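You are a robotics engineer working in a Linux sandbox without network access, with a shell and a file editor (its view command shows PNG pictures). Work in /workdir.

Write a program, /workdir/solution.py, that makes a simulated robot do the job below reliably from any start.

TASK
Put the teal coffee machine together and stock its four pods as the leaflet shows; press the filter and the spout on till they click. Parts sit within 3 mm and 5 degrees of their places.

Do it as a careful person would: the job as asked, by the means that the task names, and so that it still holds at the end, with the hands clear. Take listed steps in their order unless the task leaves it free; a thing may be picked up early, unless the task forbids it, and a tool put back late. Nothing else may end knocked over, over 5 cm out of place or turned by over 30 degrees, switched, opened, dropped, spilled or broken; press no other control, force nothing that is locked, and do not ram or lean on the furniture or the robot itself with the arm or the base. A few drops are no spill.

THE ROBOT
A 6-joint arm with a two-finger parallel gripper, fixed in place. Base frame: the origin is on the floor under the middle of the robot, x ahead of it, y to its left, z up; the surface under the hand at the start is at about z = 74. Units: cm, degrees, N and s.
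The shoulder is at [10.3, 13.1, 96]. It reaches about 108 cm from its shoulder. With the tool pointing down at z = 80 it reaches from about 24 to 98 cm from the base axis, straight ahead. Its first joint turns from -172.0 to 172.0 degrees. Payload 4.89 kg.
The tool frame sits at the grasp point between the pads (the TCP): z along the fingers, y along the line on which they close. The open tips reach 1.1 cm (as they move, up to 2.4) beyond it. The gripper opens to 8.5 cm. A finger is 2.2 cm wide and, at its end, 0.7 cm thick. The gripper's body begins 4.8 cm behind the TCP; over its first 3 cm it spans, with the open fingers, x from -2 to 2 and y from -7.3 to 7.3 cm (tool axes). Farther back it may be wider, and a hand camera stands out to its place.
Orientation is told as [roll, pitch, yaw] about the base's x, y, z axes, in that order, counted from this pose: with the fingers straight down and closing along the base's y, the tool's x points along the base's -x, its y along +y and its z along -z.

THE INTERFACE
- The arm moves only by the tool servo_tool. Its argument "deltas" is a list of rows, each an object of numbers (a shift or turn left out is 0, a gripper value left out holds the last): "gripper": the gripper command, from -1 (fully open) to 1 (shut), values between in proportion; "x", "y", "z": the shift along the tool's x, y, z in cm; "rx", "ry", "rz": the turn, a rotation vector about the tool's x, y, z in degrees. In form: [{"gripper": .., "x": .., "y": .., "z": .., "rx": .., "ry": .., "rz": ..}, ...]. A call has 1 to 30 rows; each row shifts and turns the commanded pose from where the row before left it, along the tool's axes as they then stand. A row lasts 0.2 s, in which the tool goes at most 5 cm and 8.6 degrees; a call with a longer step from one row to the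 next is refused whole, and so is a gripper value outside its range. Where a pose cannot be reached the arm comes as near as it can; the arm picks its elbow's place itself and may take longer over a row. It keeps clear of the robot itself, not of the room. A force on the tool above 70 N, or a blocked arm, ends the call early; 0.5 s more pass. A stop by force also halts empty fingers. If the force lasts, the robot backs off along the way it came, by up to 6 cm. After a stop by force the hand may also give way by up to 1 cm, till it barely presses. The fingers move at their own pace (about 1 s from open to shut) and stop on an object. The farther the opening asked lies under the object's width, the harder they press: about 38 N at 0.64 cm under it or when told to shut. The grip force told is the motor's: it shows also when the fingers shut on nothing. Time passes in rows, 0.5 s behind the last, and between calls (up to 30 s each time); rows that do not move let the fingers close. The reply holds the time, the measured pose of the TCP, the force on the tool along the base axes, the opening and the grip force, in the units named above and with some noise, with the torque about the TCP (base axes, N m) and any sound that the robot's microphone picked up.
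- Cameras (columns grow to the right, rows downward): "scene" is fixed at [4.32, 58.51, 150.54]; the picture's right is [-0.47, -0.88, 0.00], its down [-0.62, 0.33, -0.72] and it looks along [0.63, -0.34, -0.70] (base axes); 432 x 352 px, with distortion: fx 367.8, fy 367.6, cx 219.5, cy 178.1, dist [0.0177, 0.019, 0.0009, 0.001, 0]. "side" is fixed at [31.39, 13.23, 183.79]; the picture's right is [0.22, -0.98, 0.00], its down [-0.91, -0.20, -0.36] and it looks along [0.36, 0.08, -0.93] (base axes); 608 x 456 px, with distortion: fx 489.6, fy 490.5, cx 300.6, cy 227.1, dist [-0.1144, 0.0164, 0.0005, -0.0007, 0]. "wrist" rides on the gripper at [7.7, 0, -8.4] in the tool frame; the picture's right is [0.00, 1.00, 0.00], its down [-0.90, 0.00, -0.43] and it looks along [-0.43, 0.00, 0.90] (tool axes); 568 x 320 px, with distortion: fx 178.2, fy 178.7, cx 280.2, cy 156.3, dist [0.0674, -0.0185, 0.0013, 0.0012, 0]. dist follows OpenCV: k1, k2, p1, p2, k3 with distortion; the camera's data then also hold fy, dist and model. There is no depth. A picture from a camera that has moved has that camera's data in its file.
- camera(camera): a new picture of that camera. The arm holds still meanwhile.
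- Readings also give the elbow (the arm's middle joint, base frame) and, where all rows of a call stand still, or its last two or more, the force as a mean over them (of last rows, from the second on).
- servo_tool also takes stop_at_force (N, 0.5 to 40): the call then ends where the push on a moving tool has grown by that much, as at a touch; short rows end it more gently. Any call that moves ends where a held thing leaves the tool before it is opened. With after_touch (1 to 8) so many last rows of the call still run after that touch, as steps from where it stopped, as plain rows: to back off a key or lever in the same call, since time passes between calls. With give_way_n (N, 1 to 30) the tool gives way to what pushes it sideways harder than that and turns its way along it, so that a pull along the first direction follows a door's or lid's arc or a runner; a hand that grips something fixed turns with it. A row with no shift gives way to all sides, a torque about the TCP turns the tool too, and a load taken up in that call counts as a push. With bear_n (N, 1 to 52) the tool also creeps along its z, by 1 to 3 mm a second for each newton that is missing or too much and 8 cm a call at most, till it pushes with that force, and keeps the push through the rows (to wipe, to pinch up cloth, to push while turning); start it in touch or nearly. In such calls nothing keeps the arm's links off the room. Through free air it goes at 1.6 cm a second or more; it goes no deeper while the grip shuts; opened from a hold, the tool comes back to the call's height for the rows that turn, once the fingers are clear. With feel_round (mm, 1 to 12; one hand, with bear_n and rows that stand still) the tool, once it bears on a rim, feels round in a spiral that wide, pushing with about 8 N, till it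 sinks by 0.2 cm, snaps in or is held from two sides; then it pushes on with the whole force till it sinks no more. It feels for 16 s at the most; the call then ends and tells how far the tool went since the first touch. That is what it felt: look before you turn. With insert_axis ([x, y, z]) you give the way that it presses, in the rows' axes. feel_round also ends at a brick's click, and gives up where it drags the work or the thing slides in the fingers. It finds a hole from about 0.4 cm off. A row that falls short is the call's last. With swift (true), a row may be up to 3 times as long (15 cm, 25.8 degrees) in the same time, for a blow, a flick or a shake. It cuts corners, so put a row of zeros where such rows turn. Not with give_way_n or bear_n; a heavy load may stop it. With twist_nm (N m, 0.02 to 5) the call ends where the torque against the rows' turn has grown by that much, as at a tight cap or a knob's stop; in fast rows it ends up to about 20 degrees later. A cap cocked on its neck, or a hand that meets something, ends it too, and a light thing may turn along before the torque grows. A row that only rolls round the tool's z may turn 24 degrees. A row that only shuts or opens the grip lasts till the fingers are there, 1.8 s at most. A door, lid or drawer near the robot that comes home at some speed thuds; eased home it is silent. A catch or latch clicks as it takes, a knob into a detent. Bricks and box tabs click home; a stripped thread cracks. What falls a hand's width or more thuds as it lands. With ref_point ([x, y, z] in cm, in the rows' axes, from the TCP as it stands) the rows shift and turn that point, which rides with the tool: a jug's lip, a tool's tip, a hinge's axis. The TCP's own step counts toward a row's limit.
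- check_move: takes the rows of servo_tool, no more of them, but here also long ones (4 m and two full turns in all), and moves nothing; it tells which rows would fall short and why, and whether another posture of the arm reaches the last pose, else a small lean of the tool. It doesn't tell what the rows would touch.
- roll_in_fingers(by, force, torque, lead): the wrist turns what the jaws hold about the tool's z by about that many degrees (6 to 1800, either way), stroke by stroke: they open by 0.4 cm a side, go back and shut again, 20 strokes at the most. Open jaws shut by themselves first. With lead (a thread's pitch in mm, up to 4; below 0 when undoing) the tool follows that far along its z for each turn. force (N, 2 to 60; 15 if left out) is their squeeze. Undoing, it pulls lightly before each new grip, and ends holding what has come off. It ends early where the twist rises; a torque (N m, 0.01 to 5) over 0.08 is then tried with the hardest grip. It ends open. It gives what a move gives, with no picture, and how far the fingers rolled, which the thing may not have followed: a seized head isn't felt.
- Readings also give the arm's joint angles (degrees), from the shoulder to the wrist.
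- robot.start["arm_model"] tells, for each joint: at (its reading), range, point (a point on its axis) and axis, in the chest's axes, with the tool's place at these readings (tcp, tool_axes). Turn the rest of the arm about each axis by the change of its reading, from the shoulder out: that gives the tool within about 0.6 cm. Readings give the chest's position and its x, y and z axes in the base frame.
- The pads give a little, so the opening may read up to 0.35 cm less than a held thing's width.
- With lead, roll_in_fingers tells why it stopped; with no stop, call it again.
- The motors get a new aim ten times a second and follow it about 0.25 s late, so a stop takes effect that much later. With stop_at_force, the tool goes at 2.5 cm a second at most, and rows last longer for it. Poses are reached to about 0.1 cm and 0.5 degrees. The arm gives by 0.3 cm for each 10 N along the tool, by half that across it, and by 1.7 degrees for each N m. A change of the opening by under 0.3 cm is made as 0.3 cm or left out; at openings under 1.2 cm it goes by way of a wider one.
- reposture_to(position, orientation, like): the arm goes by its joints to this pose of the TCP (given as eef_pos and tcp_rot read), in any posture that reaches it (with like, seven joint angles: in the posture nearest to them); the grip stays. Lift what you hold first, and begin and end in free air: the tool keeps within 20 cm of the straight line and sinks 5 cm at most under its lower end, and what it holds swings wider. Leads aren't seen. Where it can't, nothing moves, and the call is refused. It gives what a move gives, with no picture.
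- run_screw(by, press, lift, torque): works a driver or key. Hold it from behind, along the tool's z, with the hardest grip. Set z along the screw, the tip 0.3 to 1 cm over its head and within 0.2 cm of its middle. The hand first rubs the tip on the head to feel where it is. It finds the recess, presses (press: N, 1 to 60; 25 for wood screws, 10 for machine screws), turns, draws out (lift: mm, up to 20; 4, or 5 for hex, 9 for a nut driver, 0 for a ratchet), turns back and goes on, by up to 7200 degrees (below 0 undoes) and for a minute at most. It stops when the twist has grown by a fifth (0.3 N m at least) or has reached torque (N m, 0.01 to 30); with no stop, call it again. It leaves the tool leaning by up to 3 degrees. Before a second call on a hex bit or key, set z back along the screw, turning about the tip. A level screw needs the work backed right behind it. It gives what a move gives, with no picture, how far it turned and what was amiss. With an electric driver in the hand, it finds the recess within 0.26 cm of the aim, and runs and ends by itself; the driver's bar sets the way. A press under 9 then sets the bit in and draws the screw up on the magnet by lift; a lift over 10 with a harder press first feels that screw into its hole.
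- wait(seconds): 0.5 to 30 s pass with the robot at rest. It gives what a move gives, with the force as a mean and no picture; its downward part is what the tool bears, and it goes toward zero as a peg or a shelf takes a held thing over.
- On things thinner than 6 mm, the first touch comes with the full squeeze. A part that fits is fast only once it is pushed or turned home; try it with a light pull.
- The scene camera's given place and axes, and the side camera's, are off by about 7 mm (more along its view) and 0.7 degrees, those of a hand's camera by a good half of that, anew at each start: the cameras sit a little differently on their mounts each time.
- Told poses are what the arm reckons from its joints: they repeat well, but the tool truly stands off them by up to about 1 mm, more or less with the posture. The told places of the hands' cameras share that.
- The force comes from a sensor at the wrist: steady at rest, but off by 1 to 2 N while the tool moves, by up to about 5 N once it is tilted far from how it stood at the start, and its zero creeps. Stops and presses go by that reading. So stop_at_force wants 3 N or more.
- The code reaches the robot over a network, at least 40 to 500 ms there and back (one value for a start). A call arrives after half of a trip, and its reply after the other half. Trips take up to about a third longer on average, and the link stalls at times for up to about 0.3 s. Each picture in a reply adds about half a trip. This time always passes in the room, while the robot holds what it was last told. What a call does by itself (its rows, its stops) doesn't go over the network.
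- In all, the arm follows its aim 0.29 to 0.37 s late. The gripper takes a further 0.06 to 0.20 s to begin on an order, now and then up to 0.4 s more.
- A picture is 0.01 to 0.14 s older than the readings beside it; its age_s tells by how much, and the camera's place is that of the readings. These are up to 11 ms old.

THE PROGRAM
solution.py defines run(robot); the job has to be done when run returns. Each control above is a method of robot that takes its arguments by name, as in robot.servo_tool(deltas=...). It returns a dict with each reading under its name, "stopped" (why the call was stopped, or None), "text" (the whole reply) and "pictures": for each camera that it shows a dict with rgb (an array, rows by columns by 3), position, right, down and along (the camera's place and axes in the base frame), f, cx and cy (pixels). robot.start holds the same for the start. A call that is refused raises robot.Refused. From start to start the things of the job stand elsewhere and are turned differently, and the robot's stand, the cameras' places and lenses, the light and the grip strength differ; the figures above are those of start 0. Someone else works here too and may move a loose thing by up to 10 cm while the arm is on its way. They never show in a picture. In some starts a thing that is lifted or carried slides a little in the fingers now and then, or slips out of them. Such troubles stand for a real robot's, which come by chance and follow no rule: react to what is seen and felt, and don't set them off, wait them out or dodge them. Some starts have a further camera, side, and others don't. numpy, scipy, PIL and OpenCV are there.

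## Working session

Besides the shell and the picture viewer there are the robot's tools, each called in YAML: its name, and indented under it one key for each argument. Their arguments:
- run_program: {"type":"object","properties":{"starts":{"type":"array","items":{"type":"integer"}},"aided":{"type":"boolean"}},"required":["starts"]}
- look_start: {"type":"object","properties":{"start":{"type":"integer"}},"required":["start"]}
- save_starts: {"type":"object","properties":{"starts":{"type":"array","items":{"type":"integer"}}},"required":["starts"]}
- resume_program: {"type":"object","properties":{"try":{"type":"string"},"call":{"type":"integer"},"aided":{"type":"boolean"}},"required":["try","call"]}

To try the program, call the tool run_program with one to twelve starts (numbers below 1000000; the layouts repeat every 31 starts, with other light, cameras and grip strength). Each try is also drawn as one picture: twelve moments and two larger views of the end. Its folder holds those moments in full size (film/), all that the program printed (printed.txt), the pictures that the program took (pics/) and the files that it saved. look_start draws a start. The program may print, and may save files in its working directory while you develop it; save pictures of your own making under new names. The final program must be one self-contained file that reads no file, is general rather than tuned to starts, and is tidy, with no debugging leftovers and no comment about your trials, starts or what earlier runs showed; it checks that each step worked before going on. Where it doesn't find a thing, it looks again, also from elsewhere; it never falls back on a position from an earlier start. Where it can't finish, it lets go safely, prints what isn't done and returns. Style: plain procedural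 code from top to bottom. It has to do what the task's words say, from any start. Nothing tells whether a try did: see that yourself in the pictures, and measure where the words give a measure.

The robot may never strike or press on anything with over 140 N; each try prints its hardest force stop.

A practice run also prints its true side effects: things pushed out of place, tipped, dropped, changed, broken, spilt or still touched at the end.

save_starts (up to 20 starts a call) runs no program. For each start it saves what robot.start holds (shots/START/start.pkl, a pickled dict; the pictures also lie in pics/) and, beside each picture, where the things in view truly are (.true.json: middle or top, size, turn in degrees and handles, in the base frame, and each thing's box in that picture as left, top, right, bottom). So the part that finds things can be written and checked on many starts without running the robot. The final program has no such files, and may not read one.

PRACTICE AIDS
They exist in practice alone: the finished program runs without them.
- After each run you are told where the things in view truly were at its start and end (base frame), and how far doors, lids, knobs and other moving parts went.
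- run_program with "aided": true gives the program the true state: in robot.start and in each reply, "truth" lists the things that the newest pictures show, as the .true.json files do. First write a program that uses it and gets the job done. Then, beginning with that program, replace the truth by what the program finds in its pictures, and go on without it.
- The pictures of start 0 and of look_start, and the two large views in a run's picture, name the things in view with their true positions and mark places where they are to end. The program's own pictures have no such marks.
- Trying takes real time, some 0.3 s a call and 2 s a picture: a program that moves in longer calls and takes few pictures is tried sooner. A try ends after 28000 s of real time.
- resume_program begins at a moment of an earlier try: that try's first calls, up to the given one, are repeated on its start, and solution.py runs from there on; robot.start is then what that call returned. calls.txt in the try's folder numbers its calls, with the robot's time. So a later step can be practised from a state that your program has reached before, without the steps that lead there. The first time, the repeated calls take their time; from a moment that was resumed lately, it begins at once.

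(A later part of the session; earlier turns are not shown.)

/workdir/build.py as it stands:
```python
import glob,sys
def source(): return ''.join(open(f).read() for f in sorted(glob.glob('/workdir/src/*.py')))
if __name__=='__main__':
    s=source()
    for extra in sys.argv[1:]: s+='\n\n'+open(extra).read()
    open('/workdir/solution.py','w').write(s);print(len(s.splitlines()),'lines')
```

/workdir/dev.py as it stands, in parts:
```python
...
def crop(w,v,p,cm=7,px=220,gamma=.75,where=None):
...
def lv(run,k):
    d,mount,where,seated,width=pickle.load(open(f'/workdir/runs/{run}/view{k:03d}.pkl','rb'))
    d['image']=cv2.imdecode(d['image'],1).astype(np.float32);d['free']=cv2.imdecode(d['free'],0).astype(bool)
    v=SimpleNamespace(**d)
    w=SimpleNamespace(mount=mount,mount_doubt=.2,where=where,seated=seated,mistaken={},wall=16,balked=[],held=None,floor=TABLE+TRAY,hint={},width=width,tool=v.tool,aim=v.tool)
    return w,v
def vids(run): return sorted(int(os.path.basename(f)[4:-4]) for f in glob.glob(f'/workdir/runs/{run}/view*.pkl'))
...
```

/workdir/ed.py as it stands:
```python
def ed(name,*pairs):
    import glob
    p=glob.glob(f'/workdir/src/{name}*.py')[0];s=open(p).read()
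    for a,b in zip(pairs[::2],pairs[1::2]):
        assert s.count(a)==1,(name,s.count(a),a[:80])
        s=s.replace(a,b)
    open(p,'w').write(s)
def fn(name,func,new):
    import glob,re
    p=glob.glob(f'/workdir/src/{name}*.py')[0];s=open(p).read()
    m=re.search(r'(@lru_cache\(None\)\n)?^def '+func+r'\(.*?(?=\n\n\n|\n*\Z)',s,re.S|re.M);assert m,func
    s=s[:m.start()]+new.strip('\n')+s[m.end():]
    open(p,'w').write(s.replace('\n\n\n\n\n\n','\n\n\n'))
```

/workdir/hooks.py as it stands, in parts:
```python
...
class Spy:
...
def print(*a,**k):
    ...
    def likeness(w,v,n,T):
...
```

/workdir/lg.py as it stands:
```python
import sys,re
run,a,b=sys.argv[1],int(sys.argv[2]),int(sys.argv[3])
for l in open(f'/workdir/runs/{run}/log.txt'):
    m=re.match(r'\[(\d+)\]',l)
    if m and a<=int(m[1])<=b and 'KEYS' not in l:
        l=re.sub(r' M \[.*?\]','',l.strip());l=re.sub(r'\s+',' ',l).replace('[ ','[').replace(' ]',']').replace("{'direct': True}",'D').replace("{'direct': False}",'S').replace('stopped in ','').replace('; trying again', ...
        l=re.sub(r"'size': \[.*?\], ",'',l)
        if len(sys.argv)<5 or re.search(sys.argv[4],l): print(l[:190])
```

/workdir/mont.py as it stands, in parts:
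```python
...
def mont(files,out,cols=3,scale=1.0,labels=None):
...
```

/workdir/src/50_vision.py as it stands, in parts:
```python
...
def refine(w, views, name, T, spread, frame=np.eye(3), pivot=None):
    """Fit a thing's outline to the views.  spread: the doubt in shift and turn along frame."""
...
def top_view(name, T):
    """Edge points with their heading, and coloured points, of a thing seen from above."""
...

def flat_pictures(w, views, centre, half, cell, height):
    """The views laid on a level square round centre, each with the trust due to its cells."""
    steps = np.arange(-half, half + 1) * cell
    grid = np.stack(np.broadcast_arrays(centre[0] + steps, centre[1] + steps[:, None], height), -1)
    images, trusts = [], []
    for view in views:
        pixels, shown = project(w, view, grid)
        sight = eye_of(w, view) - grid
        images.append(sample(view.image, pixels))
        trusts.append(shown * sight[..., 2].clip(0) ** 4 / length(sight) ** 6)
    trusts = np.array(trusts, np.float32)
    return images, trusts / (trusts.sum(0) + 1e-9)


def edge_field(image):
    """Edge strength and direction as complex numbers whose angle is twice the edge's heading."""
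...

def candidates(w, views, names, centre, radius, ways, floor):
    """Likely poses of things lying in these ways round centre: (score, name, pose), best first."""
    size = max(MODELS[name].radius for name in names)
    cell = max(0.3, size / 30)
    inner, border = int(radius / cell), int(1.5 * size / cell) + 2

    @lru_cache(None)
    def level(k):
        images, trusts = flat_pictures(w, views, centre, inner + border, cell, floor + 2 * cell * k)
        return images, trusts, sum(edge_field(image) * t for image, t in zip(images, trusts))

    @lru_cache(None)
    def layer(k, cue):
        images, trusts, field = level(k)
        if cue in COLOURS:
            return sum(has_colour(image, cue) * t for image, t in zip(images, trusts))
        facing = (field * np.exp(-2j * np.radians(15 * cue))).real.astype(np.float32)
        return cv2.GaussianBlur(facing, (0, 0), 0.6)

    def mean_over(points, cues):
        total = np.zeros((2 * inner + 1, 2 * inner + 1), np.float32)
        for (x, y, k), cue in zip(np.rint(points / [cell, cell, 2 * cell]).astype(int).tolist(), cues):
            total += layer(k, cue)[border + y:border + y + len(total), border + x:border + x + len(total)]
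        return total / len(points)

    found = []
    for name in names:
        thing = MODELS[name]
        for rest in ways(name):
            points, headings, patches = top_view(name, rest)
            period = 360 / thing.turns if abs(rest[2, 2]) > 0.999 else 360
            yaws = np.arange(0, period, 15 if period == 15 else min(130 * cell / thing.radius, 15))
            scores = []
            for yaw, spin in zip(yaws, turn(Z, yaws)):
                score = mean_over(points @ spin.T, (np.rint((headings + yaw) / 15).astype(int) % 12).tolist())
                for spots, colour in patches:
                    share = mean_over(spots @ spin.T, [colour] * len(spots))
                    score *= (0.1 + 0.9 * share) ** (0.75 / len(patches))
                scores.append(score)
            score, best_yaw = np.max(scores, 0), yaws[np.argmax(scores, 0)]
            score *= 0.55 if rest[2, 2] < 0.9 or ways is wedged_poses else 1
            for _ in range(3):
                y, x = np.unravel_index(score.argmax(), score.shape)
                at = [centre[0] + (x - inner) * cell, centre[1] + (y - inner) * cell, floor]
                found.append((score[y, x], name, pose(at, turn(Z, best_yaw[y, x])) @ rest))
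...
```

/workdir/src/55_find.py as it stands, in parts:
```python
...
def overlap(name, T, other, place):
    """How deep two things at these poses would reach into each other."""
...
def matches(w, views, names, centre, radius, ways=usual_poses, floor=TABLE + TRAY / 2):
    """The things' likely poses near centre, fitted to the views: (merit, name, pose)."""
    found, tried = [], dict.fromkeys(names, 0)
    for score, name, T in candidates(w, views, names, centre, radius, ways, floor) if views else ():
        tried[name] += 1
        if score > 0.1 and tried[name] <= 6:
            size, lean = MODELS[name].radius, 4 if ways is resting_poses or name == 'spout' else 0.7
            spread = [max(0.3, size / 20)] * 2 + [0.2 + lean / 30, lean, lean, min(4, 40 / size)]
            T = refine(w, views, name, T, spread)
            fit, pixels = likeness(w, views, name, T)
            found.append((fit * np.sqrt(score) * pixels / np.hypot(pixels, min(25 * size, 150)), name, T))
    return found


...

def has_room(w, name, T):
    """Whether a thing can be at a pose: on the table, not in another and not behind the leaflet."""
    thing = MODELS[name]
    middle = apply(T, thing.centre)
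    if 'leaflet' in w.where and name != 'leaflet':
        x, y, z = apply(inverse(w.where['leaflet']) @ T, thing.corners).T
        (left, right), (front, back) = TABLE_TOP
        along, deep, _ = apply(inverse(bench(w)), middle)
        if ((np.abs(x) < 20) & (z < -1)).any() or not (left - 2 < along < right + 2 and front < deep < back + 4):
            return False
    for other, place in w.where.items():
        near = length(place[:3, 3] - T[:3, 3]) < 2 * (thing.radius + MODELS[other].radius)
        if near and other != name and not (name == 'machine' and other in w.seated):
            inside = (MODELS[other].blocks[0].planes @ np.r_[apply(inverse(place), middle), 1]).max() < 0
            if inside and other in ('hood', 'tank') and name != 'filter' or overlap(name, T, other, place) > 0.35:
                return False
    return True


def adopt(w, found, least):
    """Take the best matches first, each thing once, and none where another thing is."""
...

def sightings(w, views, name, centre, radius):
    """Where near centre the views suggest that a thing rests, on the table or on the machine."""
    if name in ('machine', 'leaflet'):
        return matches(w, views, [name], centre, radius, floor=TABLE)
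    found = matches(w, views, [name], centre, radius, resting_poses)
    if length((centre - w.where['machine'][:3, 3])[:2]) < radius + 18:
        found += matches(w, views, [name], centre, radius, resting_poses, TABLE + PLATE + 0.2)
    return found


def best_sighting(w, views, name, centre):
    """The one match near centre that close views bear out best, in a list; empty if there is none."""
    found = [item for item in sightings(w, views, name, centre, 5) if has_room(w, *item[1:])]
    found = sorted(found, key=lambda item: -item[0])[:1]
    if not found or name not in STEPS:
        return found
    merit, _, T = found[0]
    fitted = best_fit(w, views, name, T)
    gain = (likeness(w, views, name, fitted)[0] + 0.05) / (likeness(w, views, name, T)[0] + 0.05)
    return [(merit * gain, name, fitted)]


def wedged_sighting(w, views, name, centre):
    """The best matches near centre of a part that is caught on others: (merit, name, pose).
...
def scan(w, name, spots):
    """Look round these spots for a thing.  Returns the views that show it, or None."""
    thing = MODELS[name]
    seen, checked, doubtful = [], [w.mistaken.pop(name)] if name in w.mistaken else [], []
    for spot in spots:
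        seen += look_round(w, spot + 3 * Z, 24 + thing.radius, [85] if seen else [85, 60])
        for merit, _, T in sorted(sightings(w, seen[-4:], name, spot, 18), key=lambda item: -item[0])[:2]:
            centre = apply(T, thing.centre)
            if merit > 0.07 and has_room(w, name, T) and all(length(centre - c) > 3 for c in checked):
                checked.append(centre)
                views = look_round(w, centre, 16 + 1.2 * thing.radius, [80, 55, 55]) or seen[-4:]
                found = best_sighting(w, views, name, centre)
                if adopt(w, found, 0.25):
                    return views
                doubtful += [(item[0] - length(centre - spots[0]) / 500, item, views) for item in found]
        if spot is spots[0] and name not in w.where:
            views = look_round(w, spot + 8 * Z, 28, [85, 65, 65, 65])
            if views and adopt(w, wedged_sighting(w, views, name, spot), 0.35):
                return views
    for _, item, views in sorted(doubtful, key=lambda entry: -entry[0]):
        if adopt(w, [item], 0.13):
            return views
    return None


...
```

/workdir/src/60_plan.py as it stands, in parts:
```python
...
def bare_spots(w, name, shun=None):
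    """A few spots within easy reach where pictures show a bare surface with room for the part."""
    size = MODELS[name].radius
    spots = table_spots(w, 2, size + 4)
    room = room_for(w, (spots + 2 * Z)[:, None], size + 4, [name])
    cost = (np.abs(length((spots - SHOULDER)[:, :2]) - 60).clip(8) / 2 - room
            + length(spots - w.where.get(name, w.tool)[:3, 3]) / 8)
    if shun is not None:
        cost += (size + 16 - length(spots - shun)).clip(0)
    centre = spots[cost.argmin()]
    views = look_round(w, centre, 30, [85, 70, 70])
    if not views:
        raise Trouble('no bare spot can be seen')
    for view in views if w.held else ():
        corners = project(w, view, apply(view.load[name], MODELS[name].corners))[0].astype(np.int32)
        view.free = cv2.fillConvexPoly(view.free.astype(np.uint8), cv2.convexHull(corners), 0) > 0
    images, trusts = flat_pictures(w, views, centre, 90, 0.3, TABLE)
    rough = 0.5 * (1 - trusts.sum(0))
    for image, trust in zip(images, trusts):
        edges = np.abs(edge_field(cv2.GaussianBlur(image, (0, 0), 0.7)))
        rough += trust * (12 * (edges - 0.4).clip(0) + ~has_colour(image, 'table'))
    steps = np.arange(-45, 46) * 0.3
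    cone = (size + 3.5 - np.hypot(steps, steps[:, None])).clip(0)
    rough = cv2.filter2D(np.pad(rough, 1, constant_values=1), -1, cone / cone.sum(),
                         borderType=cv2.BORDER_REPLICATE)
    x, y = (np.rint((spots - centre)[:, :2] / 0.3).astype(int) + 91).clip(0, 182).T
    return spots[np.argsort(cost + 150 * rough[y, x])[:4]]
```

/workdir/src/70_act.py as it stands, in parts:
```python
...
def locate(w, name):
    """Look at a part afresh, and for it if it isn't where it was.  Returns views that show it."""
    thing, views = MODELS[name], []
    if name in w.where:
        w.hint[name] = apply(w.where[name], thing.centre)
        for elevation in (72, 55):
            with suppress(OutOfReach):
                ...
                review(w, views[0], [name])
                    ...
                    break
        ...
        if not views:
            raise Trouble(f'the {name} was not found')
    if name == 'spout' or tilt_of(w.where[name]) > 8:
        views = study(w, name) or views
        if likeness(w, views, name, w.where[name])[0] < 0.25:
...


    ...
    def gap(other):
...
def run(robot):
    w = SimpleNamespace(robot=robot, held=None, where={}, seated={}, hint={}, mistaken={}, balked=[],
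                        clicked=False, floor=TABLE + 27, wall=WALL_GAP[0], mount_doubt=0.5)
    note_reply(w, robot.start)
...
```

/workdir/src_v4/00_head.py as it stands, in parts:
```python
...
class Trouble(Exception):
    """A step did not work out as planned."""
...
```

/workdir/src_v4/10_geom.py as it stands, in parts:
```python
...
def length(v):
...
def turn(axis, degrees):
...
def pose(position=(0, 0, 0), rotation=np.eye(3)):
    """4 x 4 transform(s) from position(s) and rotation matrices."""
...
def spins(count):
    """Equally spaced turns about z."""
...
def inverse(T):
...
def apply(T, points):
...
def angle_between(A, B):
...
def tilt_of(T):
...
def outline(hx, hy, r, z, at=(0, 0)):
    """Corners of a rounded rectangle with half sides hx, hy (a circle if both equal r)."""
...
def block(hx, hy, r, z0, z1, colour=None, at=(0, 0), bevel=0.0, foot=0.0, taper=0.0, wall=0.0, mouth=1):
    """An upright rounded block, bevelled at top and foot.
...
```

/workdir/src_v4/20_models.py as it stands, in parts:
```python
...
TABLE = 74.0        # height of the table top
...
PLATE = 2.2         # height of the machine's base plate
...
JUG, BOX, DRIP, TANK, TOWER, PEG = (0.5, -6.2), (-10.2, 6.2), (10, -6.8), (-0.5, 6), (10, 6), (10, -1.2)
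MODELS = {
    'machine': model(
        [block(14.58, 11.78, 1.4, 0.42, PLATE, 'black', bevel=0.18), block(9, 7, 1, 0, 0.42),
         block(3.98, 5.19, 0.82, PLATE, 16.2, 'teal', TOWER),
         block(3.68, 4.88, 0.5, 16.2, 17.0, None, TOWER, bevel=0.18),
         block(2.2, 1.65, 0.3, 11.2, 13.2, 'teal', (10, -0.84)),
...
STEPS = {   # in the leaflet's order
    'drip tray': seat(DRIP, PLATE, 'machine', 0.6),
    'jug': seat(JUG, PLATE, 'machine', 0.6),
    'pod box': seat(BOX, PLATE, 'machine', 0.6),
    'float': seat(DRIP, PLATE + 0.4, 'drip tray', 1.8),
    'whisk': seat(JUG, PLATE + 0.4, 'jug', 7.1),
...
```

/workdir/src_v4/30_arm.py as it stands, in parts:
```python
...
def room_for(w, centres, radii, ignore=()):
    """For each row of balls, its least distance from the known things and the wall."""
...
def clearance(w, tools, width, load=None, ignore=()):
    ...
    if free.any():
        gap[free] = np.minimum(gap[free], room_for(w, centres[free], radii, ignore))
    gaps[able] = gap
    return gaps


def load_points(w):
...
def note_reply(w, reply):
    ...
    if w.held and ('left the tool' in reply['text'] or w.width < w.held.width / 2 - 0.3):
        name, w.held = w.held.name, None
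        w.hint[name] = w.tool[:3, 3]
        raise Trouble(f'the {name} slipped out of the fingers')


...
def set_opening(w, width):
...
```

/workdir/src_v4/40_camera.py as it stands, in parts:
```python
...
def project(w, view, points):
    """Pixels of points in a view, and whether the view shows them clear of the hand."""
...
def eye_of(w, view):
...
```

```bash
cd /workdir && python3 lg.py 021_start385 270 320; echo ...; python3 lg.py 021_start385 1350 1400
```

```text
[271] 3 stop_at=5 F [0.4, 0.1, 1.3] w 1.4 at [-0. 0.04 -0.1] | row 3: FORCE
[271] let go at [-0. 0.04 -0.1] tilt 0.2 F [0.4, 0.1, 1.3]
[276] machine True [0.02 -0.01 -0.01 0.01 -0.02 -0.13] [0.66 1878.5] err [0.05 -0.08 -0.01] yaw 0.5
[276] sits True seen [-0.04 -0.01 0.03 -0.79 0.49 -0.74] TRUE off seat [-0.1 0.04 -0.05]
[276] ===== brew unit clock 710.9 real 843
[278] confirm True [0.75 434.05] moved [-0.04 -0.1 0.01] z 74.35 err [0.02 -0.03 -0.05] yaw -0.0
[278] plan D cost 1.4 width 1.4 skew 0 tcp [0. -0.6 8.27] pick tilt 0 put tilt 0 cpu 0.9
[281] confirm True [0.82 456.48] moved [0. 0.04 0.03] z 74.38 err [0.02 0.02 -0.02] yaw -0.3
[286] picked w 1.4 held-plan [-0.14 0.05 0.03 0.07 0. -0.16] err [0.08 0.04 -0.09] yaw -0.1
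[288] 30 stop_at=9 F [0.3, 0.0, 0.4] w 0.0 at [0.09 0.12 7.53] | row 28: the held thing left the tool
[288] PRINT brew unit: the brew unit slipped out of the fingers {'centre': [61.2, -49.8, 94.1], 'yaw': 96.0, 'tilt': 10}
[291] machine True [-0.02 -0.03 0.04 -0. 0.07 -0.] [0.61 1705.26] err [0.02 -0.07 0.03] yaw 0.5
[291] ===== brew unit clock 752.6 real 890
[293] confirm False [0.11 323.12] moved [0. 0. 0.] z 86.45 err [-0.17 0.54 -4.35] yaw -10.5
[295] confirm False [0.06 301.95] moved [0. 0. 0.] z 86.45 err [-0.17 0.54 -4.35] yaw -10.5
[295] search brew unit [61.03 -49.26 89.75] {}
[308] wedged brew unit [(-0.13, [60.5, -51.3, 94.8], 134), (-0.02, [60.8, -49.9, 93.5], 98)] cpu 55
...
[1355] search -> brew unit True [60.84 -53.96 76.99] tilt 77.0 [0.44 751.17]
[1365] study [0.54 1306.24] dark 0.0 up [0.97 -0.04 0.24 76.92] turned 2.0
[1365] plan D None
[1365] plan S cost 8.9 width 7.48 skew 0 tcp [1.86 0. 3.97] pick tilt 39 put tilt False cpu 0.3
[1374] confirm True [0.44 416.5] moved [0.01 0. 0.01] z 76.93
[1379] picked w 7.47 held-plan [-0.04 0.05 -0.1 0.27 0.18 -0.25]
[1381] 12 F [0.1, -0.3, 16.9] w 3.63 at [2.72 -33.28 -8.32] | row 11: the held thing left the tool
[1381] PRINT brew unit: the brew unit slipped out of the fingers {'centre': [27.1, -46.4, 78.0], 'yaw': 42.0, 'tilt': 28}
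[1381] PRINT Giving up: the brew unit could not be put in None
[1382] 22 F [1.2, 2.1, -0.8] w 0.0 at | row 3: the held thing left the tool
[1382] PRINT Not done: brew unit, hood, spout, red pod, green pod, purple pod, gold pod None
[1382] END ['drip tray', 'jug', 'pod box', 'float', 'whisk', 'cup grid', 'round lid', 'box lid', 'tank', 'filter', 'tank lid'] real 4635 cpu 1114
```

```bash
cd /workdir && export OMP_NUM_THREADS=1 && cat > e64.py <<'E'
exec(open('/workdir/dev.py').read())
run='021_start385'
TT=pickle.load(open('brew385.pkl','rb'));c=apply(TT,MODELS['brew unit'].centre);print(c)
ids=[i for i in vids(run) if 296<i<486];print(ids)
w=lv(run,312)[0]
for o,P in w.where.items():
    ov=overlap('brew unit',TT,o,P)
    if ov>-1: print(o,ov)
seen=[]
for i in ids:
    w,v=lv(run,i);seen.append(v)
    if i>=312 and length(eye_of(w,v)-c)<40 and project(w,v,c[None])[1][0]:
        f=sorted(sightings(w,seen[-4:],'brew unit',c,12),key=lambda a:-a[0])[:3]
        print(i,eye_of(w,v).round(),np.round(likeness(w,[v],'brew unit',refine(w,[v],'brew unit',TT,[.3,.3,.3,3,3,3])),2),[(round(float(m),2),apply(T,MODELS[n].centre).round().tolist(),int(tilt_of(T)),has_room(w,n,T)) for m,n,T in f],flush=True)
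E
python3 e64.py
```

```text
[ 60.28 -57.15  77.71]
[298, 300, 302, 304, 306, 308, 310, 312, 314, 316, 318, 320, 322, 324, 326, 328, 330, 332, 334, 336, 338, 340, 342, 344, 346, 348, 350, 353, 355, 357, 360, 362, 364, 366, 368, 370, 372, 374, 376, 379, 381, 383, 385, 388, 391, 393, 395, 397, 399, 401, 403, 405, 407, 409, 411, 414, 416, 418, 420, 422, 424, 426, 428, 430, 432, 434, 436, 438, 440, 442, 444, 446, 448, 450, 453, 455, 457, 460, 462, 464, 466, 468, 470, 472, 474, 476, 479, 481, 483, 485]
machine 0.12897571276094189
hood 0.2723259542377683
312 [ 60. -56. 106.] [  0.51 241.88] [(0.16, [59.0, -63.0, 77.0], 178, False), (0.1, [57.0, -64.0, 80.0], 135, False), (0.09, [58.0, -65.0, 80.0], 133, False)]
314 [ 77. -40. 106.] [ 0.52 80.83] [(0.14, [59.0, -63.0, 77.0], 178, False), (0.13, [58.0, -65.0, 80.0], 133, False), (0.13, [57.0, -64.0, 80.0], 135, False)]
316 [ 77. -57. 106.] [  0.48 171.9 ] [(0.21, [60.0, -55.0, 79.0], 134, False), (0.16, [61.0, -56.0, 77.0], 178, False), (0.14, [57.0, -64.0, 80.0], 137, False)]
318 [ 45. -43. 106.] [  0.62 179.36] [(0.19, [61.0, -56.0, 77.0], 178, False), (0.17, [60.0, -57.0, 78.0], 82, True), (0.15, [60.0, -55.0, 79.0], 135, False)]
320 [ 44. -56. 106.] [  0.47 312.9 ] [(0.15, [59.0, -65.0, 77.0], 133, False), (0.12, [48.0, -49.0, 80.0], 177, False), (0.11, [48.0, -49.0, 77.0], 134, False)]
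324 [ 61. -73. 106.] [  0.51 298.25] [(0.19, [57.0, -65.0, 78.0], 178, False), (0.16, [59.0, -65.0, 77.0], 137, False), (0.14, [49.0, -50.0, 77.0], 179, False)]
330 [ 74. -75. 106.] [  0.41 187.8 ] [(0.17, [57.0, -66.0, 80.0], 172, False), (0.16, [59.0, -65.0, 78.0], 175, False), (0.16, [57.0, -65.0, 79.0], 131, False)]
332 [ 44. -77. 106.] [  0.58 286.46] [(0.15, [48.0, -46.0, 78.0], 178, False), (0.13, [66.0, -48.0, 77.0], 134, False), (0.12, [59.0, -66.0, 77.0], 129, False)]
342 [ 31. -44.  98.] [  0.61 161.67] [(0.14, [48.0, -49.0, 79.0], 134, False), (0.14, [48.0, -49.0, 77.0], 128, False), (0.13, [59.0, -56.0, 78.0], 178, False)]
391 [ 61. -47. 106.] [  0.64 128.51] [(0.21, [56.0, -65.0, 77.0], 137, False), (0.13, [57.0, -65.0, 79.0], 133, False), (0.13, [57.0, -62.0, 77.0], 177, False)]
393 [ 61. -64. 102.] [  0.46 301.26] [(0.19, [56.0, -65.0, 77.0], 136, False), (0.14, [57.0, -64.0, 78.0], 179, False), (0.14, [59.0, -65.0, 80.0], 135, False)]
395 [ 62. -51. 110.] [  0.59 207.31] [(0.21, [59.0, -65.0, 77.0], 136, False), (0.2, [56.0, -65.0, 77.0], 136, False), (0.17, [60.0, -57.0, 77.0], 86, False)]
397 [ 67. -39. 107.] [0. 0.] [(0.23, [59.0, -65.0, 77.0], 135, False), (0.21, [56.0, -65.0, 77.0], 134, False), (0.17, [60.0, -57.0, 77.0], 86, False)]
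399 [ 44. -49. 104.] [  0.56 222.87] [(0.17, [56.0, -65.0, 77.0], 136, False), (0.17, [60.0, -57.0, 77.0], 84, False), (0.16, [60.0, -56.0, 77.0], 175, False)]
401 [ 61. -66. 104.] [  0.48 294.43] [(0.19, [57.0, -64.0, 78.0], 177, False), (0.18, [60.0, -57.0, 78.0], 83, False), (0.17, [60.0, -57.0, 78.0], 82, True)]
403 [ 62. -44. 106.] [ 0.85 31.27] [(0.2, [57.0, -64.0, 77.0], 178, False), (0.17, [57.0, -65.0, 77.0], 135, False), (0.12, [59.0, -64.0, 77.0], 177, False)]
405 [ 59. -56. 106.] [  0.47 240.8 ] [(0.19, [58.0, -65.0, 77.0], 136, False), (0.17, [60.0, -57.0, 78.0], 84, False), (0.17, [60.0, -57.0, 78.0], 83, True)]
409 [ 74. -59. 106.] [  0.49 302.62] [(0.16, [60.0, -57.0, 77.0], 85, False), (0.15, [61.0, -55.0, 79.0], 133, False), (0.15, [51.0, -49.0, 77.0], 134, False)]
411 [ 57. -59. 100.] [  0.47 299.97] [(0.17, [60.0, -56.0, 77.0], 178, False), (0.16, [57.0, -64.0, 79.0], 138, False), (0.16, [60.0, -57.0, 77.0], 89, False)]
414 [ 67. -68.  97.] [  0.44 304.87] [(0.13, [60.0, -57.0, 77.0], 85, False), (0.12, [60.0, -57.0, 79.0], 83, True), (0.11, [59.0, -65.0, 77.0], 135, False)]
416 [ 74. -49. 101.] [  0.5  148.98] [(0.14, [60.0, -56.0, 77.0], 174, True), (0.13, [60.0, -57.0, 77.0], 84, False), (0.11, [59.0, -65.0, 77.0], 135, False)]
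420 [ 43. -55. 106.] [  0.46 279.73] [(0.13, [51.0, -48.0, 77.0], 133, False), (0.13, [49.0, -50.0, 77.0], 174, False), (0.11, [49.0, -47.0, 77.0], 178, False)]
424 [ 61. -73. 106.] [  0.46 295.78] [(0.2, [57.0, -65.0, 78.0], 179, False), (0.16, [55.0, -66.0, 77.0], 128, False), (0.15, [60.0, -57.0, 78.0], 84, True)]
430 [ 74. -75. 106.] [  0.41 189.83] [(0.17, [57.0, -66.0, 80.0], 172, False), (0.16, [55.0, -66.0, 77.0], 132, False), (0.16, [57.0, -65.0, 77.0], 179, False)]
432 [ 44. -77. 106.] [  0.59 282.17] [(0.14, [48.0, -46.0, 78.0], 176, False), (0.12, [59.0, -66.0, 77.0], 130, False), (0.1, [48.0, -48.0, 77.0], 134, False)]
```

```bash
cd /workdir && export OMP_NUM_THREADS=1 && cat > e65.py <<'E'
exec(open('/workdir/dev.py').read())
out=[]
for run in ('021_start385','021_start389','021_start390'):
    for i in vids(run)[3:7]:
        w,v=lv(run,i);w=lv(run,vids(run)[16])[0]
        M=w.where['machine'];im=crop(w,v,apply(M,(10,6,17)),7,300,.6)
        u=project(w,v,apply(M,[(10,6,17)]))[0][0];size=7*v.lens[0,0]/apply(inverse(v.tool@w.mount),apply(M,(10,6,17)))[2];k=150/size
        for q in project(w,v,apply(M,outline(2.6,3.8,.1,17,TOWER)))[0]: cv2.circle(im,tuple(int(a*16) for a in (q-u)*k+150),20,(255,255,0),-1,cv2.LINE_AA,4)
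        out.append(im)
mont(out,'v/a.png',4)
E
python3 e65.py
```

```text
(no output)
```

View /workdir/v/a.png

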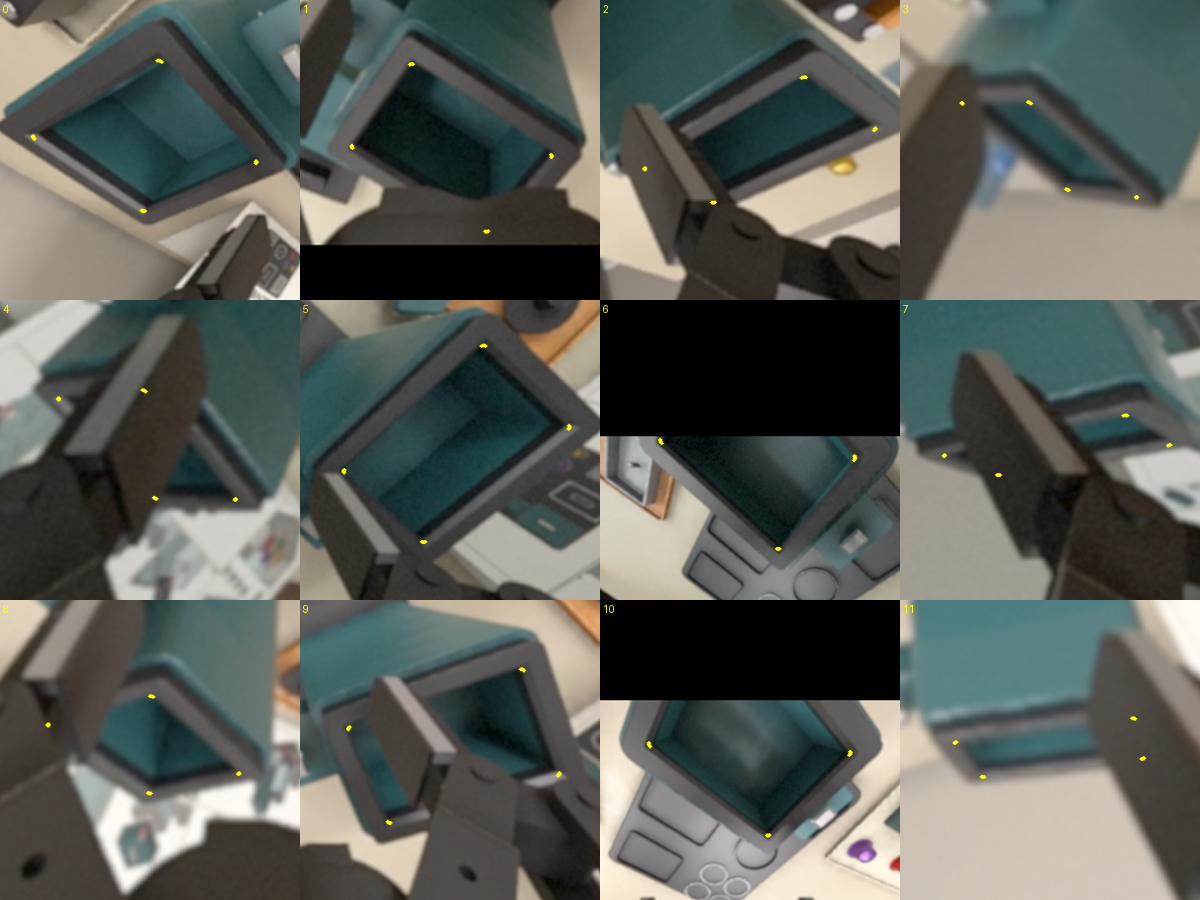

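```bash
cd /workdir && export OMP_NUM_THREADS=1 && rm -rf src_v5 && cp -r src src_v5 && cat > p.py <<'E'
from ed import *
ed('20',"""         block(3.98, 5.19, 0.82, PLATE, 16.2, 'teal', TOWER),
         block(3.68, 4.88, 0.5, 16.2, 17.0, None, TOWER, bevel=0.18),""",
"""         block(3.98, 5.19, 0.82, PLATE, 16.2, 'teal', TOWER, wall=0.3),
         block(3.68, 4.88, 0.5, 11.4, 17.0, None, TOWER, bevel=0.18, wall=1.0),""")
ed('50','''def flat_pictures(w, views, centre, half, cell, height):
    """The views laid on a level square round centre, each with the trust due to its cells."""
    steps = np.arange(-half, half + 1) * cell
    grid = np.stack(np.broadcast_arrays(centre[0] + steps, centre[1] + steps[:, None], height), -1)
''','''def level_grid(centre, half, cell, height):
    """Points on a level square round centre."""
    steps = np.arange(-half, half + 1) * cell
    return np.stack(np.broadcast_arrays(centre[0] + steps, centre[1] + steps[:, None], height), -1)


def flat_pictures(w, views, grid):
    """The views laid on a level grid, each with the trust due to its cells."""
''',
'''    inner, border = int(radius / cell), int(1.5 * size / cell) + 2

    @lru_cache(None)
    def level(k):
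        images, trusts = flat_pictures(w, views, centre, inner + border, cell, floor + 2 * cell * k)
        return images, trusts, sum(edge_field(image) * t for image, t in zip(images, trusts))

    @lru_cache(None)
    def layer(k, cue):
        images, trusts, field = level(k)
''','''    inner, border = int(radius / cell), int(1.5 * size / cell) + 2
    others = SimpleNamespace(where={name: T for name, T in w.where.items()
                                    if name not in (*names, 'leaflet') and names[0] in STEPS})

    @lru_cache(None)
    def level(k):
        grid = level_grid(centre, inner + border, cell, floor + 2 * cell * k)
        images, trusts = flat_pictures(w, views, grid)
        return grid, images, trusts, sum(edge_field(image) * t for image, t in zip(images, trusts))

    @lru_cache(None)
    def layer(k, cue):
        grid, images, trusts, field = level(k)
        if cue == 'room':
            return (room_for(others, grid.reshape(-1, 1, 3), 0.0) > -0.3).reshape(field.shape).astype(np.float32)
''',
'''            points, headings, patches = top_view(name, rest)
''','''            points, headings, patches = top_view(name, rest)
            body = apply(rest, thing.skin.at[::16])
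''',
'''                for spots, colour in patches:
''','''                score *= mean_over(body @ spin.T, ['room'] * len(body)) ** 6
                for spots, colour in patches:
''')
ed('60',"flat_pictures(w, views, centre, 90, 0.3, TABLE)","flat_pictures(w, views, level_grid(centre, 90, 0.3, TABLE))")
ed('55','''def has_room(w, name, T):
    """Whether a thing can be at a pose: on the table, not in another and not behind the leaflet."""
    thing = MODELS[name]
    middle = apply(T, thing.centre)
''','''def encloses(name, T, point):
    """Whether a point lies within a thing's outer bounds."""
    thing = MODELS[name]
    return (np.abs(apply(inverse(T), point) - thing.centre) < np.ptp(thing.corners, axis=0) / 2).all()


def has_room(w, name, T, doubt=0.35):
    """Whether a thing can be at a pose: on the table, not in another and not behind the leaflet."""
    thing = MODELS[name]
    middle = apply(T, thing.centre)
''',
'''            inside = (MODELS[other].blocks[0].planes @ np.r_[apply(inverse(place), middle), 1]).max() < 0
            if inside and other in ('hood', 'tank') and name != 'filter' or overlap(name, T, other, place) > 0.35:
                return False
''','''            inside, around = encloses(other, place, middle), encloses(name, T, apply(place, MODELS[other].centre))
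            nested = inside and (other in ('hood', 'tank') and name != 'filter' or around and other not in w.seated)
            if nested and other != 'machine' or overlap(name, T, other, place) > doubt:
                return False
''',
'''            fit, pixels = likeness(w, views, name, T)
            found.append((fit * np.sqrt(score) * pixels / np.hypot(pixels, min(25 * size, 150)), name, T))
''','''            fit, pixels = likeness(w, views, name, T)
            sunk = max(TABLE - apply(T, MODELS[name].corners)[:, 2].min(), 0) * (name in STEPS)
            found.append((fit * np.sqrt(score) * pixels / np.hypot(pixels, min(25 * size, 150)) / (1 + sunk), name, T))
''',
'''        found += matches(w, views, [name], centre, radius, resting_poses, TABLE + PLATE + 0.2)
    return found
''','''        found += matches(w, views, [name], centre, radius, resting_poses, TABLE + PLATE + 0.2)
    return found
''')
fn('55','sightings','''
def sightings(w, views, name, centre, radius):
    """Where near centre the views suggest that a thing rests, on the table or the machine, best first."""
    if name in STEPS:
        found = matches(w, views, [name], centre, radius, resting_poses)
        if length((centre - w.where['machine'][:3, 3])[:2]) < radius + 18:
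            found += matches(w, views, [name], centre, radius, resting_poses, TABLE + PLATE + 0.2)
    else:
        found = matches(w, views, [name], centre, radius, floor=TABLE)
    return sorted([item for item in found if has_room(w, name, item[2], 0.8)], key=lambda item: -item[0])
''')
ed('55','''    found = [item for item in sightings(w, views, name, centre, 5) if has_room(w, *item[1:])]
    found = sorted(found, key=lambda item: -item[0])[:1]
''','''    found = sightings(w, views, name, centre, 5)[:1]
''',
'''        for merit, _, T in sorted(sightings(w, seen[-4:], name, spot, 18), key=lambda item: -item[0])[:2]:
            centre = apply(T, thing.centre)
            if merit > 0.07 and has_room(w, name, T) and all(length(centre - c) > 3 for c in checked):
''','''        for merit, _, T in sightings(w, seen[-4:], name, spot, 18)[:2]:
            centre = apply(T, thing.centre)
            if merit > 0.07 and all(length(centre - c) > 3 for c in checked):
''')
E
python3 p.py && python3 e64.py | head -14 && cat > e66.py <<'E'
exec(open('/workdir/dev.py').read())
run='021_start385'
for ids in ((302,304,306,308),(397,399,401,403),(395,397,399,401)):
    w=lv(run,ids[-1])[0];vs=[lv(run,i)[1] for i in ids];t=time.process_time()
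    f=wedged_sighting(w,vs,'brew unit',np.array([61.03,-49.26,74]))
    print(ids,round(time.process_time()-t),[(round(float(m),2),apply(T,MODELS[n].centre).round(1).tolist(),int(tilt_of(T))) for m,n,T in f],flush=True)
E
python3 e66.py; grep wedged runs/021_start385/log.txt
```

```text
[ 60.28 -57.15  77.71]
[298, 300, 302, 304, 306, 308, 310, 312, 314, 316, 318, 320, 322, 324, 326, 328, 330, 332, 334, 336, 338, 340, 342, 344, 346, 348, 350, 353, 355, 357, 360, 362, 364, 366, 368, 370, 372, 374, 376, 379, 381, 383, 385, 388, 391, 393, 395, 397, 399, 401, 403, 405, 407, 409, 411, 414, 416, 418, 420, 422, 424, 426, 428, 430, 432, 434, 436, 438, 440, 442, 444, 446, 448, 450, 453, 455, 457, 460, 462, 464, 466, 468, 470, 472, 474, 476, 479, 481, 483, 485]
machine 0.12897571276094189
hood 0.2723259542377683
312 [ 60. -56. 106.] [  0.51 241.88] []
314 [ 77. -40. 106.] [ 0.52 80.83] []
316 [ 77. -57. 106.] [  0.48 171.9 ] [(0.11, [61.0, -56.0, 77.0], 178, False)]
318 [ 45. -43. 106.] [  0.62 179.36] [(0.17, [60.0, -57.0, 78.0], 82, True), (0.13, [61.0, -56.0, 77.0], 178, False)]
320 [ 44. -56. 106.] [  0.47 312.9 ] [(0.07, [58.0, -56.0, 80.0], 140, True)]
324 [ 61. -73. 106.] [  0.51 298.25] [(0.11, [60.0, -56.0, 77.0], 174, True), (0.1, [60.0, -57.0, 79.0], 89, True), (0.09, [63.0, -50.0, 80.0], 175, True)]
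330 [ 74. -75. 106.] [  0.41 187.8 ] [(0.17, [57.0, -66.0, 80.0], 172, False)]
332 [ 44. -77. 106.] [  0.58 286.46] [(0.1, [54.0, -67.0, 80.0], 178, False), (0.08, [54.0, -69.0, 80.0], 178, True)]
342 [ 31. -44.  98.] [  0.61 161.67] [(0.13, [59.0, -56.0, 78.0], 178, True), (0.1, [59.0, -56.0, 79.0], 91, True), (0.04, [72.0, -54.0, 79.0], 134, True)]
391 [ 61. -47. 106.] [  0.64 128.51] [(0.12, [58.0, -61.0, 80.0], 178, True), (0.09, [60.0, -57.0, 79.0], 6, True), (0.03, [63.0, -49.0, 80.0], 179, False)]
(302, 304, 306, 308) 56 [(0.16, [60.5, -48.1, 93.8], 170), (0.21, [61.0, -50.0, 92.6], 160)]
(397, 399, 401, 403) 56 [(-0.21, [60.7, -57.9, 92.9], 156), (-0.18, [60.3, -58.1, 90.9], 137)]
(395, 397, 399, 401) 55 [(-0.25, [62.6, -48.0, 95.3], 156), (-0.25, [62.5, -48.2, 94.5], 133)]
[308]   wedged brew unit [(-0.13, [60.5, -51.3, 94.8], 134), (-0.02, [60.8, -49.9, 93.5], 98)] cpu 55
[401]   wedged brew unit [(0.18, [60.5, -56.5, 76.5], 168), (0.18, [60.5, -56.5, 76.5], 168)] cpu 56
[501]   wedged brew unit [(0.04, [61.7, -57.4, 80.6], 148), (0.17, [60.4, -56.6, 76.6], 165)] cpu 56
[582]   wedged brew unit [(0.19, [60.5, -56.5, 76.5], 168), (0.22, [60.3, -57.1, 77.7], 76)] cpu 52
[676]   wedged brew unit [(-0.2, [62.5, -48.2, 94.6], 133), (0.18, [60.4, -56.5, 76.5], 169)] cpu 56
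[777]   wedged brew unit [(0.01, [60.6, -57.2, 80.6], 154), (0.18, [60.5, -56.5, 76.5], 168)] cpu 57
[885]   wedged brew unit [(0.17, [60.5, -56.7, 76.4], 165), (0.18, [60.5, -56.5, 76.5], 169)] cpu 54
[986]   wedged brew unit [(0.03, [61.1, -57.5, 79.8], 155), (0.19, [60.5, -56.5, 76.5], 169)] cpu 52
[1088]   wedged brew unit [(0.19, [60.5, -56.5, 76.5], 168), (0.22, [60.3, -57.1, 77.7], 76)] cpu 53
[1176]   wedged brew unit [(0.17, [60.5, -56.7, 76.4], 165), (0.19, [60.5, -56.5, 76.5], 169)] cpu 54
[1270]   wedged brew unit [(0.2, [60.5, -56.5, 76.5], 169), (0.2, [60.5, -56.5, 76.5], 169)] cpu 54Traceback (most recent call last):
  File "/workdir/e64.py", line 14, in <module>
    print(i,eye_of(w,v).round(),np.round(likeness(w,[v],'brew unit',refine(w,[v],'brew unit',TT,[.3,.3,.3,3,3,3])),2),[(round(float(m),2),apply(T,MODELS[n].centre).round().tolist(),int(tilt_of(T)),has_room(w,n,T)) for m,n,T in f],flush=True)
    ~~~~~^^^^^^^^^^^^^^^^^^^^^^^^^^^^^^^^^^^^^^^^^^^^^^^^^^^^^^^^^^^^^^^^^^^^^^^^^^^^^^^^^^^^^^^^^^^^^^^^^^^^^^^^^^^^^^^^^^^^^^^^^^^^^^^^^^^^^^^^^^^^^^^^^^^^^^^^^^^^^^^^^^^^^^^^^^^^^^^^^^^^^^^^^^^^^^^^^^^^^^^^^^^^^^^^^^^^^^^^^^^^^^^^^^^^^^^^
BrokenPipeError: [Errno 32] Broken pipe
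Exception ignored on flushing sys.stdout:
BrokenPipeError: [Errno 32] Broken pipe
```

```bash
cd /workdir && export OMP_NUM_THREADS=1 && cat > e67.py <<'E'
exec(open('/workdir/dev.py').read())
run='021_start385';name='brew unit';th=MODELS[name]
ids=(293,295,298,300,302,304,306,308)
w=lv(run,308)[0];vs=[lv(run,i)[1] for i in ids];c=np.array([61.2,-49.8,94.1])
best=[]
for a in range(0,360,30):
    R=turn(turn(Z,a)@X,10)@turn(Z,96);T=refine(w,vs,name,pose(c-R@th.centre,R),[.1,.1,.1,2,2,2]);best.append((likeness(w,vs,name,T)[0],T))
s,T=max(best,key=lambda a:a[0]);print(s,apply(T,th.centre),tilt_of(T),has_room(w,name,T),overlap(name,T,'machine',w.where['machine']));pickle.dump(T,open('brew385top.pkl','wb'))
for i,v in zip(ids,vs): print(i,eye_of(w,v).round(),np.round(likeness(w,[v],name,T),2))
mont([crop(w,v,c,11,300,.6,{name:T}) for v in vs],'v/a.png',4,labels=[str(i) for i in ids])
E
python3 e67.py
```

```text
0.3900251436380202 [ 61.22 -49.8   94.03] 9.446463035946262 True 0.32308852842965763
293 [ 67. -46. 111.] [  0.64 472.43]
295 [ 55. -61. 108.] [  0.56 440.41]
298 [ 62. -51. 106.] [  0.69 731.07]
300 [ 61. -35. 103.] [  0.51 554.66]
302 [ 61. -47. 110.] [  0.15 604.16]
304 [ 61. -61. 107.] [  0.14 509.68]
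306 [ 75. -41. 104.] [  0.09 356.86]
308 [ 52. -35. 104.] [  0.1  426.68]
```

View /workdir/v/a.png

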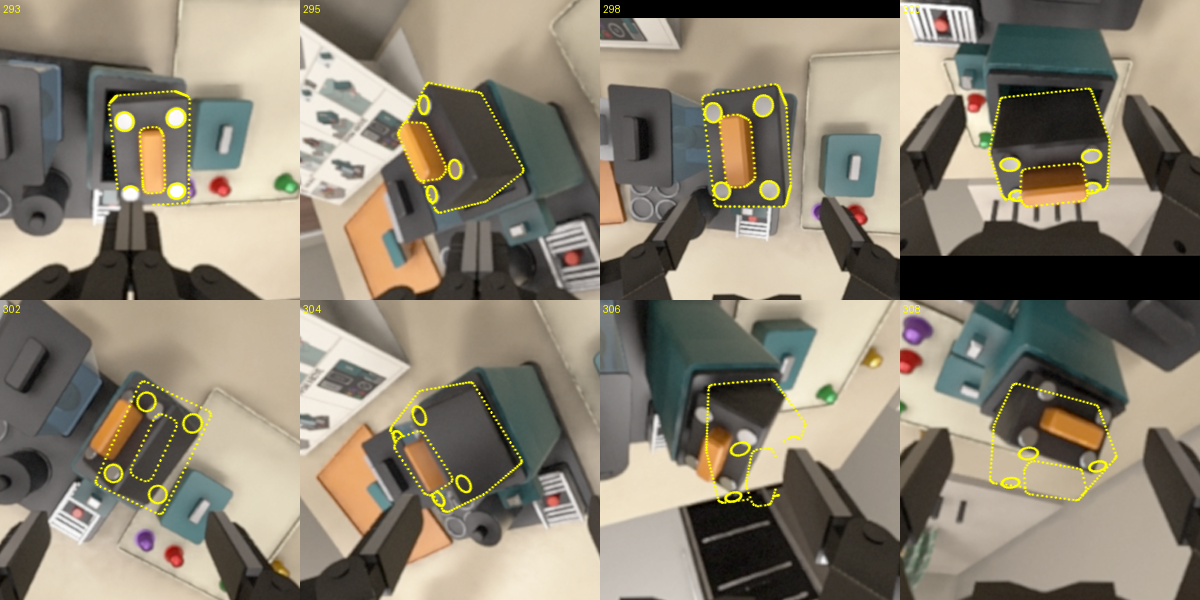

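```bash
cd /workdir && export OMP_NUM_THREADS=1 && cat > p.py <<'E'
from ed import *
ed('30','''        gap[free] = np.minimum(gap[free], room_for(w, centres[free], radii, ignore))
''','''        gap[free] = np.minimum(gap[free], room_for(w, centres[free], radii, ignore))
        for height in (w.dropped / 2, w.dropped) if w.dropped else ():  # it may lie on top of anything
            above = room_for(w, centres[free] - height * Z, radii, ['leaflet'])
            gap[free] = np.minimum(gap[free], above.clip(0))
''',
'''        name, w.held = w.held.name, None
        w.hint[name] = w.tool[:3, 3]
''','''        name, width, w.held = w.held.name, w.held.width, None
        w.hint[name], w.dropped, w.aim = w.tool[:3, 3], 1.7 * MODELS[name].radius, w.tool
        set_opening(w, width)       # it may still hang between the fingers
''')
ed('70','''            raise Trouble(f'the {name} was not found')
    if name == 'spout' or''','''            raise Trouble(f'the {name} was not found')
    w.dropped = 0
    if name == 'spout' or''',
"clicked=False, floor","clicked=False, dropped=0, floor")
ed('55','''            if views and adopt(w, wedged_sighting(w, views, name, spot), 0.35):
                return views
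''','''            found = wedged_sighting(w, views, name, spot) if views else []
            if adopt(w, found, 0.35):
                return views
            doubtful += [(item[0], item, views) for item in found]
''')
E
python3 p.py; sed -i 's/mistaken={},wall=16/mistaken={},dropped=0,wall=16/; s/w.wall=getattr(w,.wall.,16)/w.wall=getattr(w,"wall",16);w.dropped=getattr(w,"dropped",0)/' dev.py
cat > e66.py <<'E'
exec(open('/workdir/dev.py').read())
run='021_start385';name='brew unit';th=MODELS[name]
for ids,f in (((293,295,298,300),'brew385top.pkl'),((395,397,399,401),'brew385.pkl')):
    TT=pickle.load(open(f,'rb'))
    w=lv(run,ids[-1])[0];vs=[lv(run,i)[1] for i in ids];t=time.process_time();w.where.pop(name,0)
    C=candidates(w,vs,[name],np.array([61.03,-49.26,74]),12,wedged_poses,TABLE);k=0
    for s,_,T in C:
        points=apply(T,th.skin.at)
        if abs(min(room_for(w,points[None],0.)[0],points[:,2].min()-TABLE))<1.2:
            k+=1;d=length(apply(T,th.centre)-apply(TT,th.centre));a=angle_between(T@spins(2),TT).min()
            if k<12 or d<1.5 and a<25 and k<400: print(k,round(s,3),apply(T,th.centre),int(tilt_of(T)),'d',d.round(1),'a',a.round())
    f=wedged_sighting(w,vs,'brew unit',np.array([61.03,-49.26,74]))
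    print(ids,round(time.process_time()-t),[(round(float(m),2),apply(T,MODELS[n].centre).round(1).tolist(),int(tilt_of(T))) for m,n,T in f],flush=True)
E
python3 e66.py
```

```text
1 0.221 [ 61.33 -49.56  94.4 ] 0 d 0.4 a 10.0
2 0.21 [ 60.13 -49.26  89.6 ] 159 d 4.6 a 154.0
3 0.207 [ 62.83 -38.46  87.2 ] 180 d 13.3 a 171.0
4 0.198 [ 63.73 -38.46  88.4 ] 159 d 12.9 a 158.0
5 0.197 [ 61.93 -38.16  88.4 ] 180 d 12.9 a 171.0
6 0.196 [ 61.03 -49.26  92.  ] 160 d 2.1 a 153.0
7 0.193 [ 61.03 -50.16  94.4 ] 20 d 0.5 a 11.0
8 0.192 [ 61.63 -39.06  89.6 ] 140 d 11.6 a 145.0
9 0.191 [ 60.43 -50.46  93.2 ] 159 d 1.3 a 172.0
10 0.19 [ 61.33 -49.56  92.  ] 180 d 2.1 a 171.0
11 0.187 [ 63.43 -42.06  95.6 ] 159 d 8.2 a 158.0
14 0.183 [ 60.73 -49.56  94.4 ] 20 d 0.7 a 19.0
26 0.171 [ 61.03 -49.26  93.2 ] 0 d 1.0 a 10.0
29 0.17 [ 61.63 -50.16  94.4 ] 20 d 0.7 a 16.0
72 0.152 [ 60.43 -49.56  93.2 ] 20 d 1.2 a 19.0
85 0.148 [ 61.03 -50.16  93.2 ] 20 d 0.9 a 11.0
99 0.144 [ 61.63 -50.16  93.2 ] 20 d 1.0 a 16.0
(293, 295, 298, 300) 84 [(0.63, [61.2, -49.8, 94.0], 9), (0.63, [61.2, -49.8, 94.0], 9)]
1 0.248 [ 62.23 -49.56  90.8 ] 159 d 15.3 a 106.0
2 0.244 [ 62.23 -49.56  89.6 ] 159 d 14.2 a 106.0
3 0.23 [ 61.03 -49.26  92.  ] 160 d 16.3 a 121.0
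4 0.226 [ 60.73 -48.66  90.8 ] 160 d 15.6 a 121.0
5 0.224 [ 61.33 -49.56  89.6 ] 180 d 14.1 a 104.0
6 0.223 [ 61.33 -49.26  88.4 ] 180 d 13.3 a 104.0
7 0.215 [ 62.23 -48.66  92.  ] 159 d 16.7 a 122.0
8 0.213 [ 61.33 -48.66  90.8 ] 159 d 15.6 a 122.0
9 0.211 [ 60.13 -49.56  90.8 ] 159 d 15.1 a 104.0
10 0.209 [ 61.93 -50.16  92.  ] 159 d 16.0 a 105.0
11 0.207 [ 61.33 -49.56  90.8 ] 180 d 15.2 a 104.0
119 0.151 [ 60.43 -57.06  77.6 ] 80 d 0.2 a 8.0
122 0.15 [ 60.13 -57.06  77.6 ] 80 d 0.2 a 13.0
221 0.135 [ 59.83 -57.06  78.8 ] 80 d 1.2 a 13.0
225 0.134 [ 60.13 -57.06  76.4 ] 80 d 1.3 a 8.0
319 0.123 [ 60.43 -57.06  78.8 ] 80 d 1.1 a 8.0
320 0.123 [ 60.13 -57.36  76.4 ] 80 d 1.3 a 13.0
(395, 397, 399, 401) 86 [(-0.25, [62.6, -48.0, 95.3], 156), (-0.25, [62.5, -48.2, 94.5], 133)]
```

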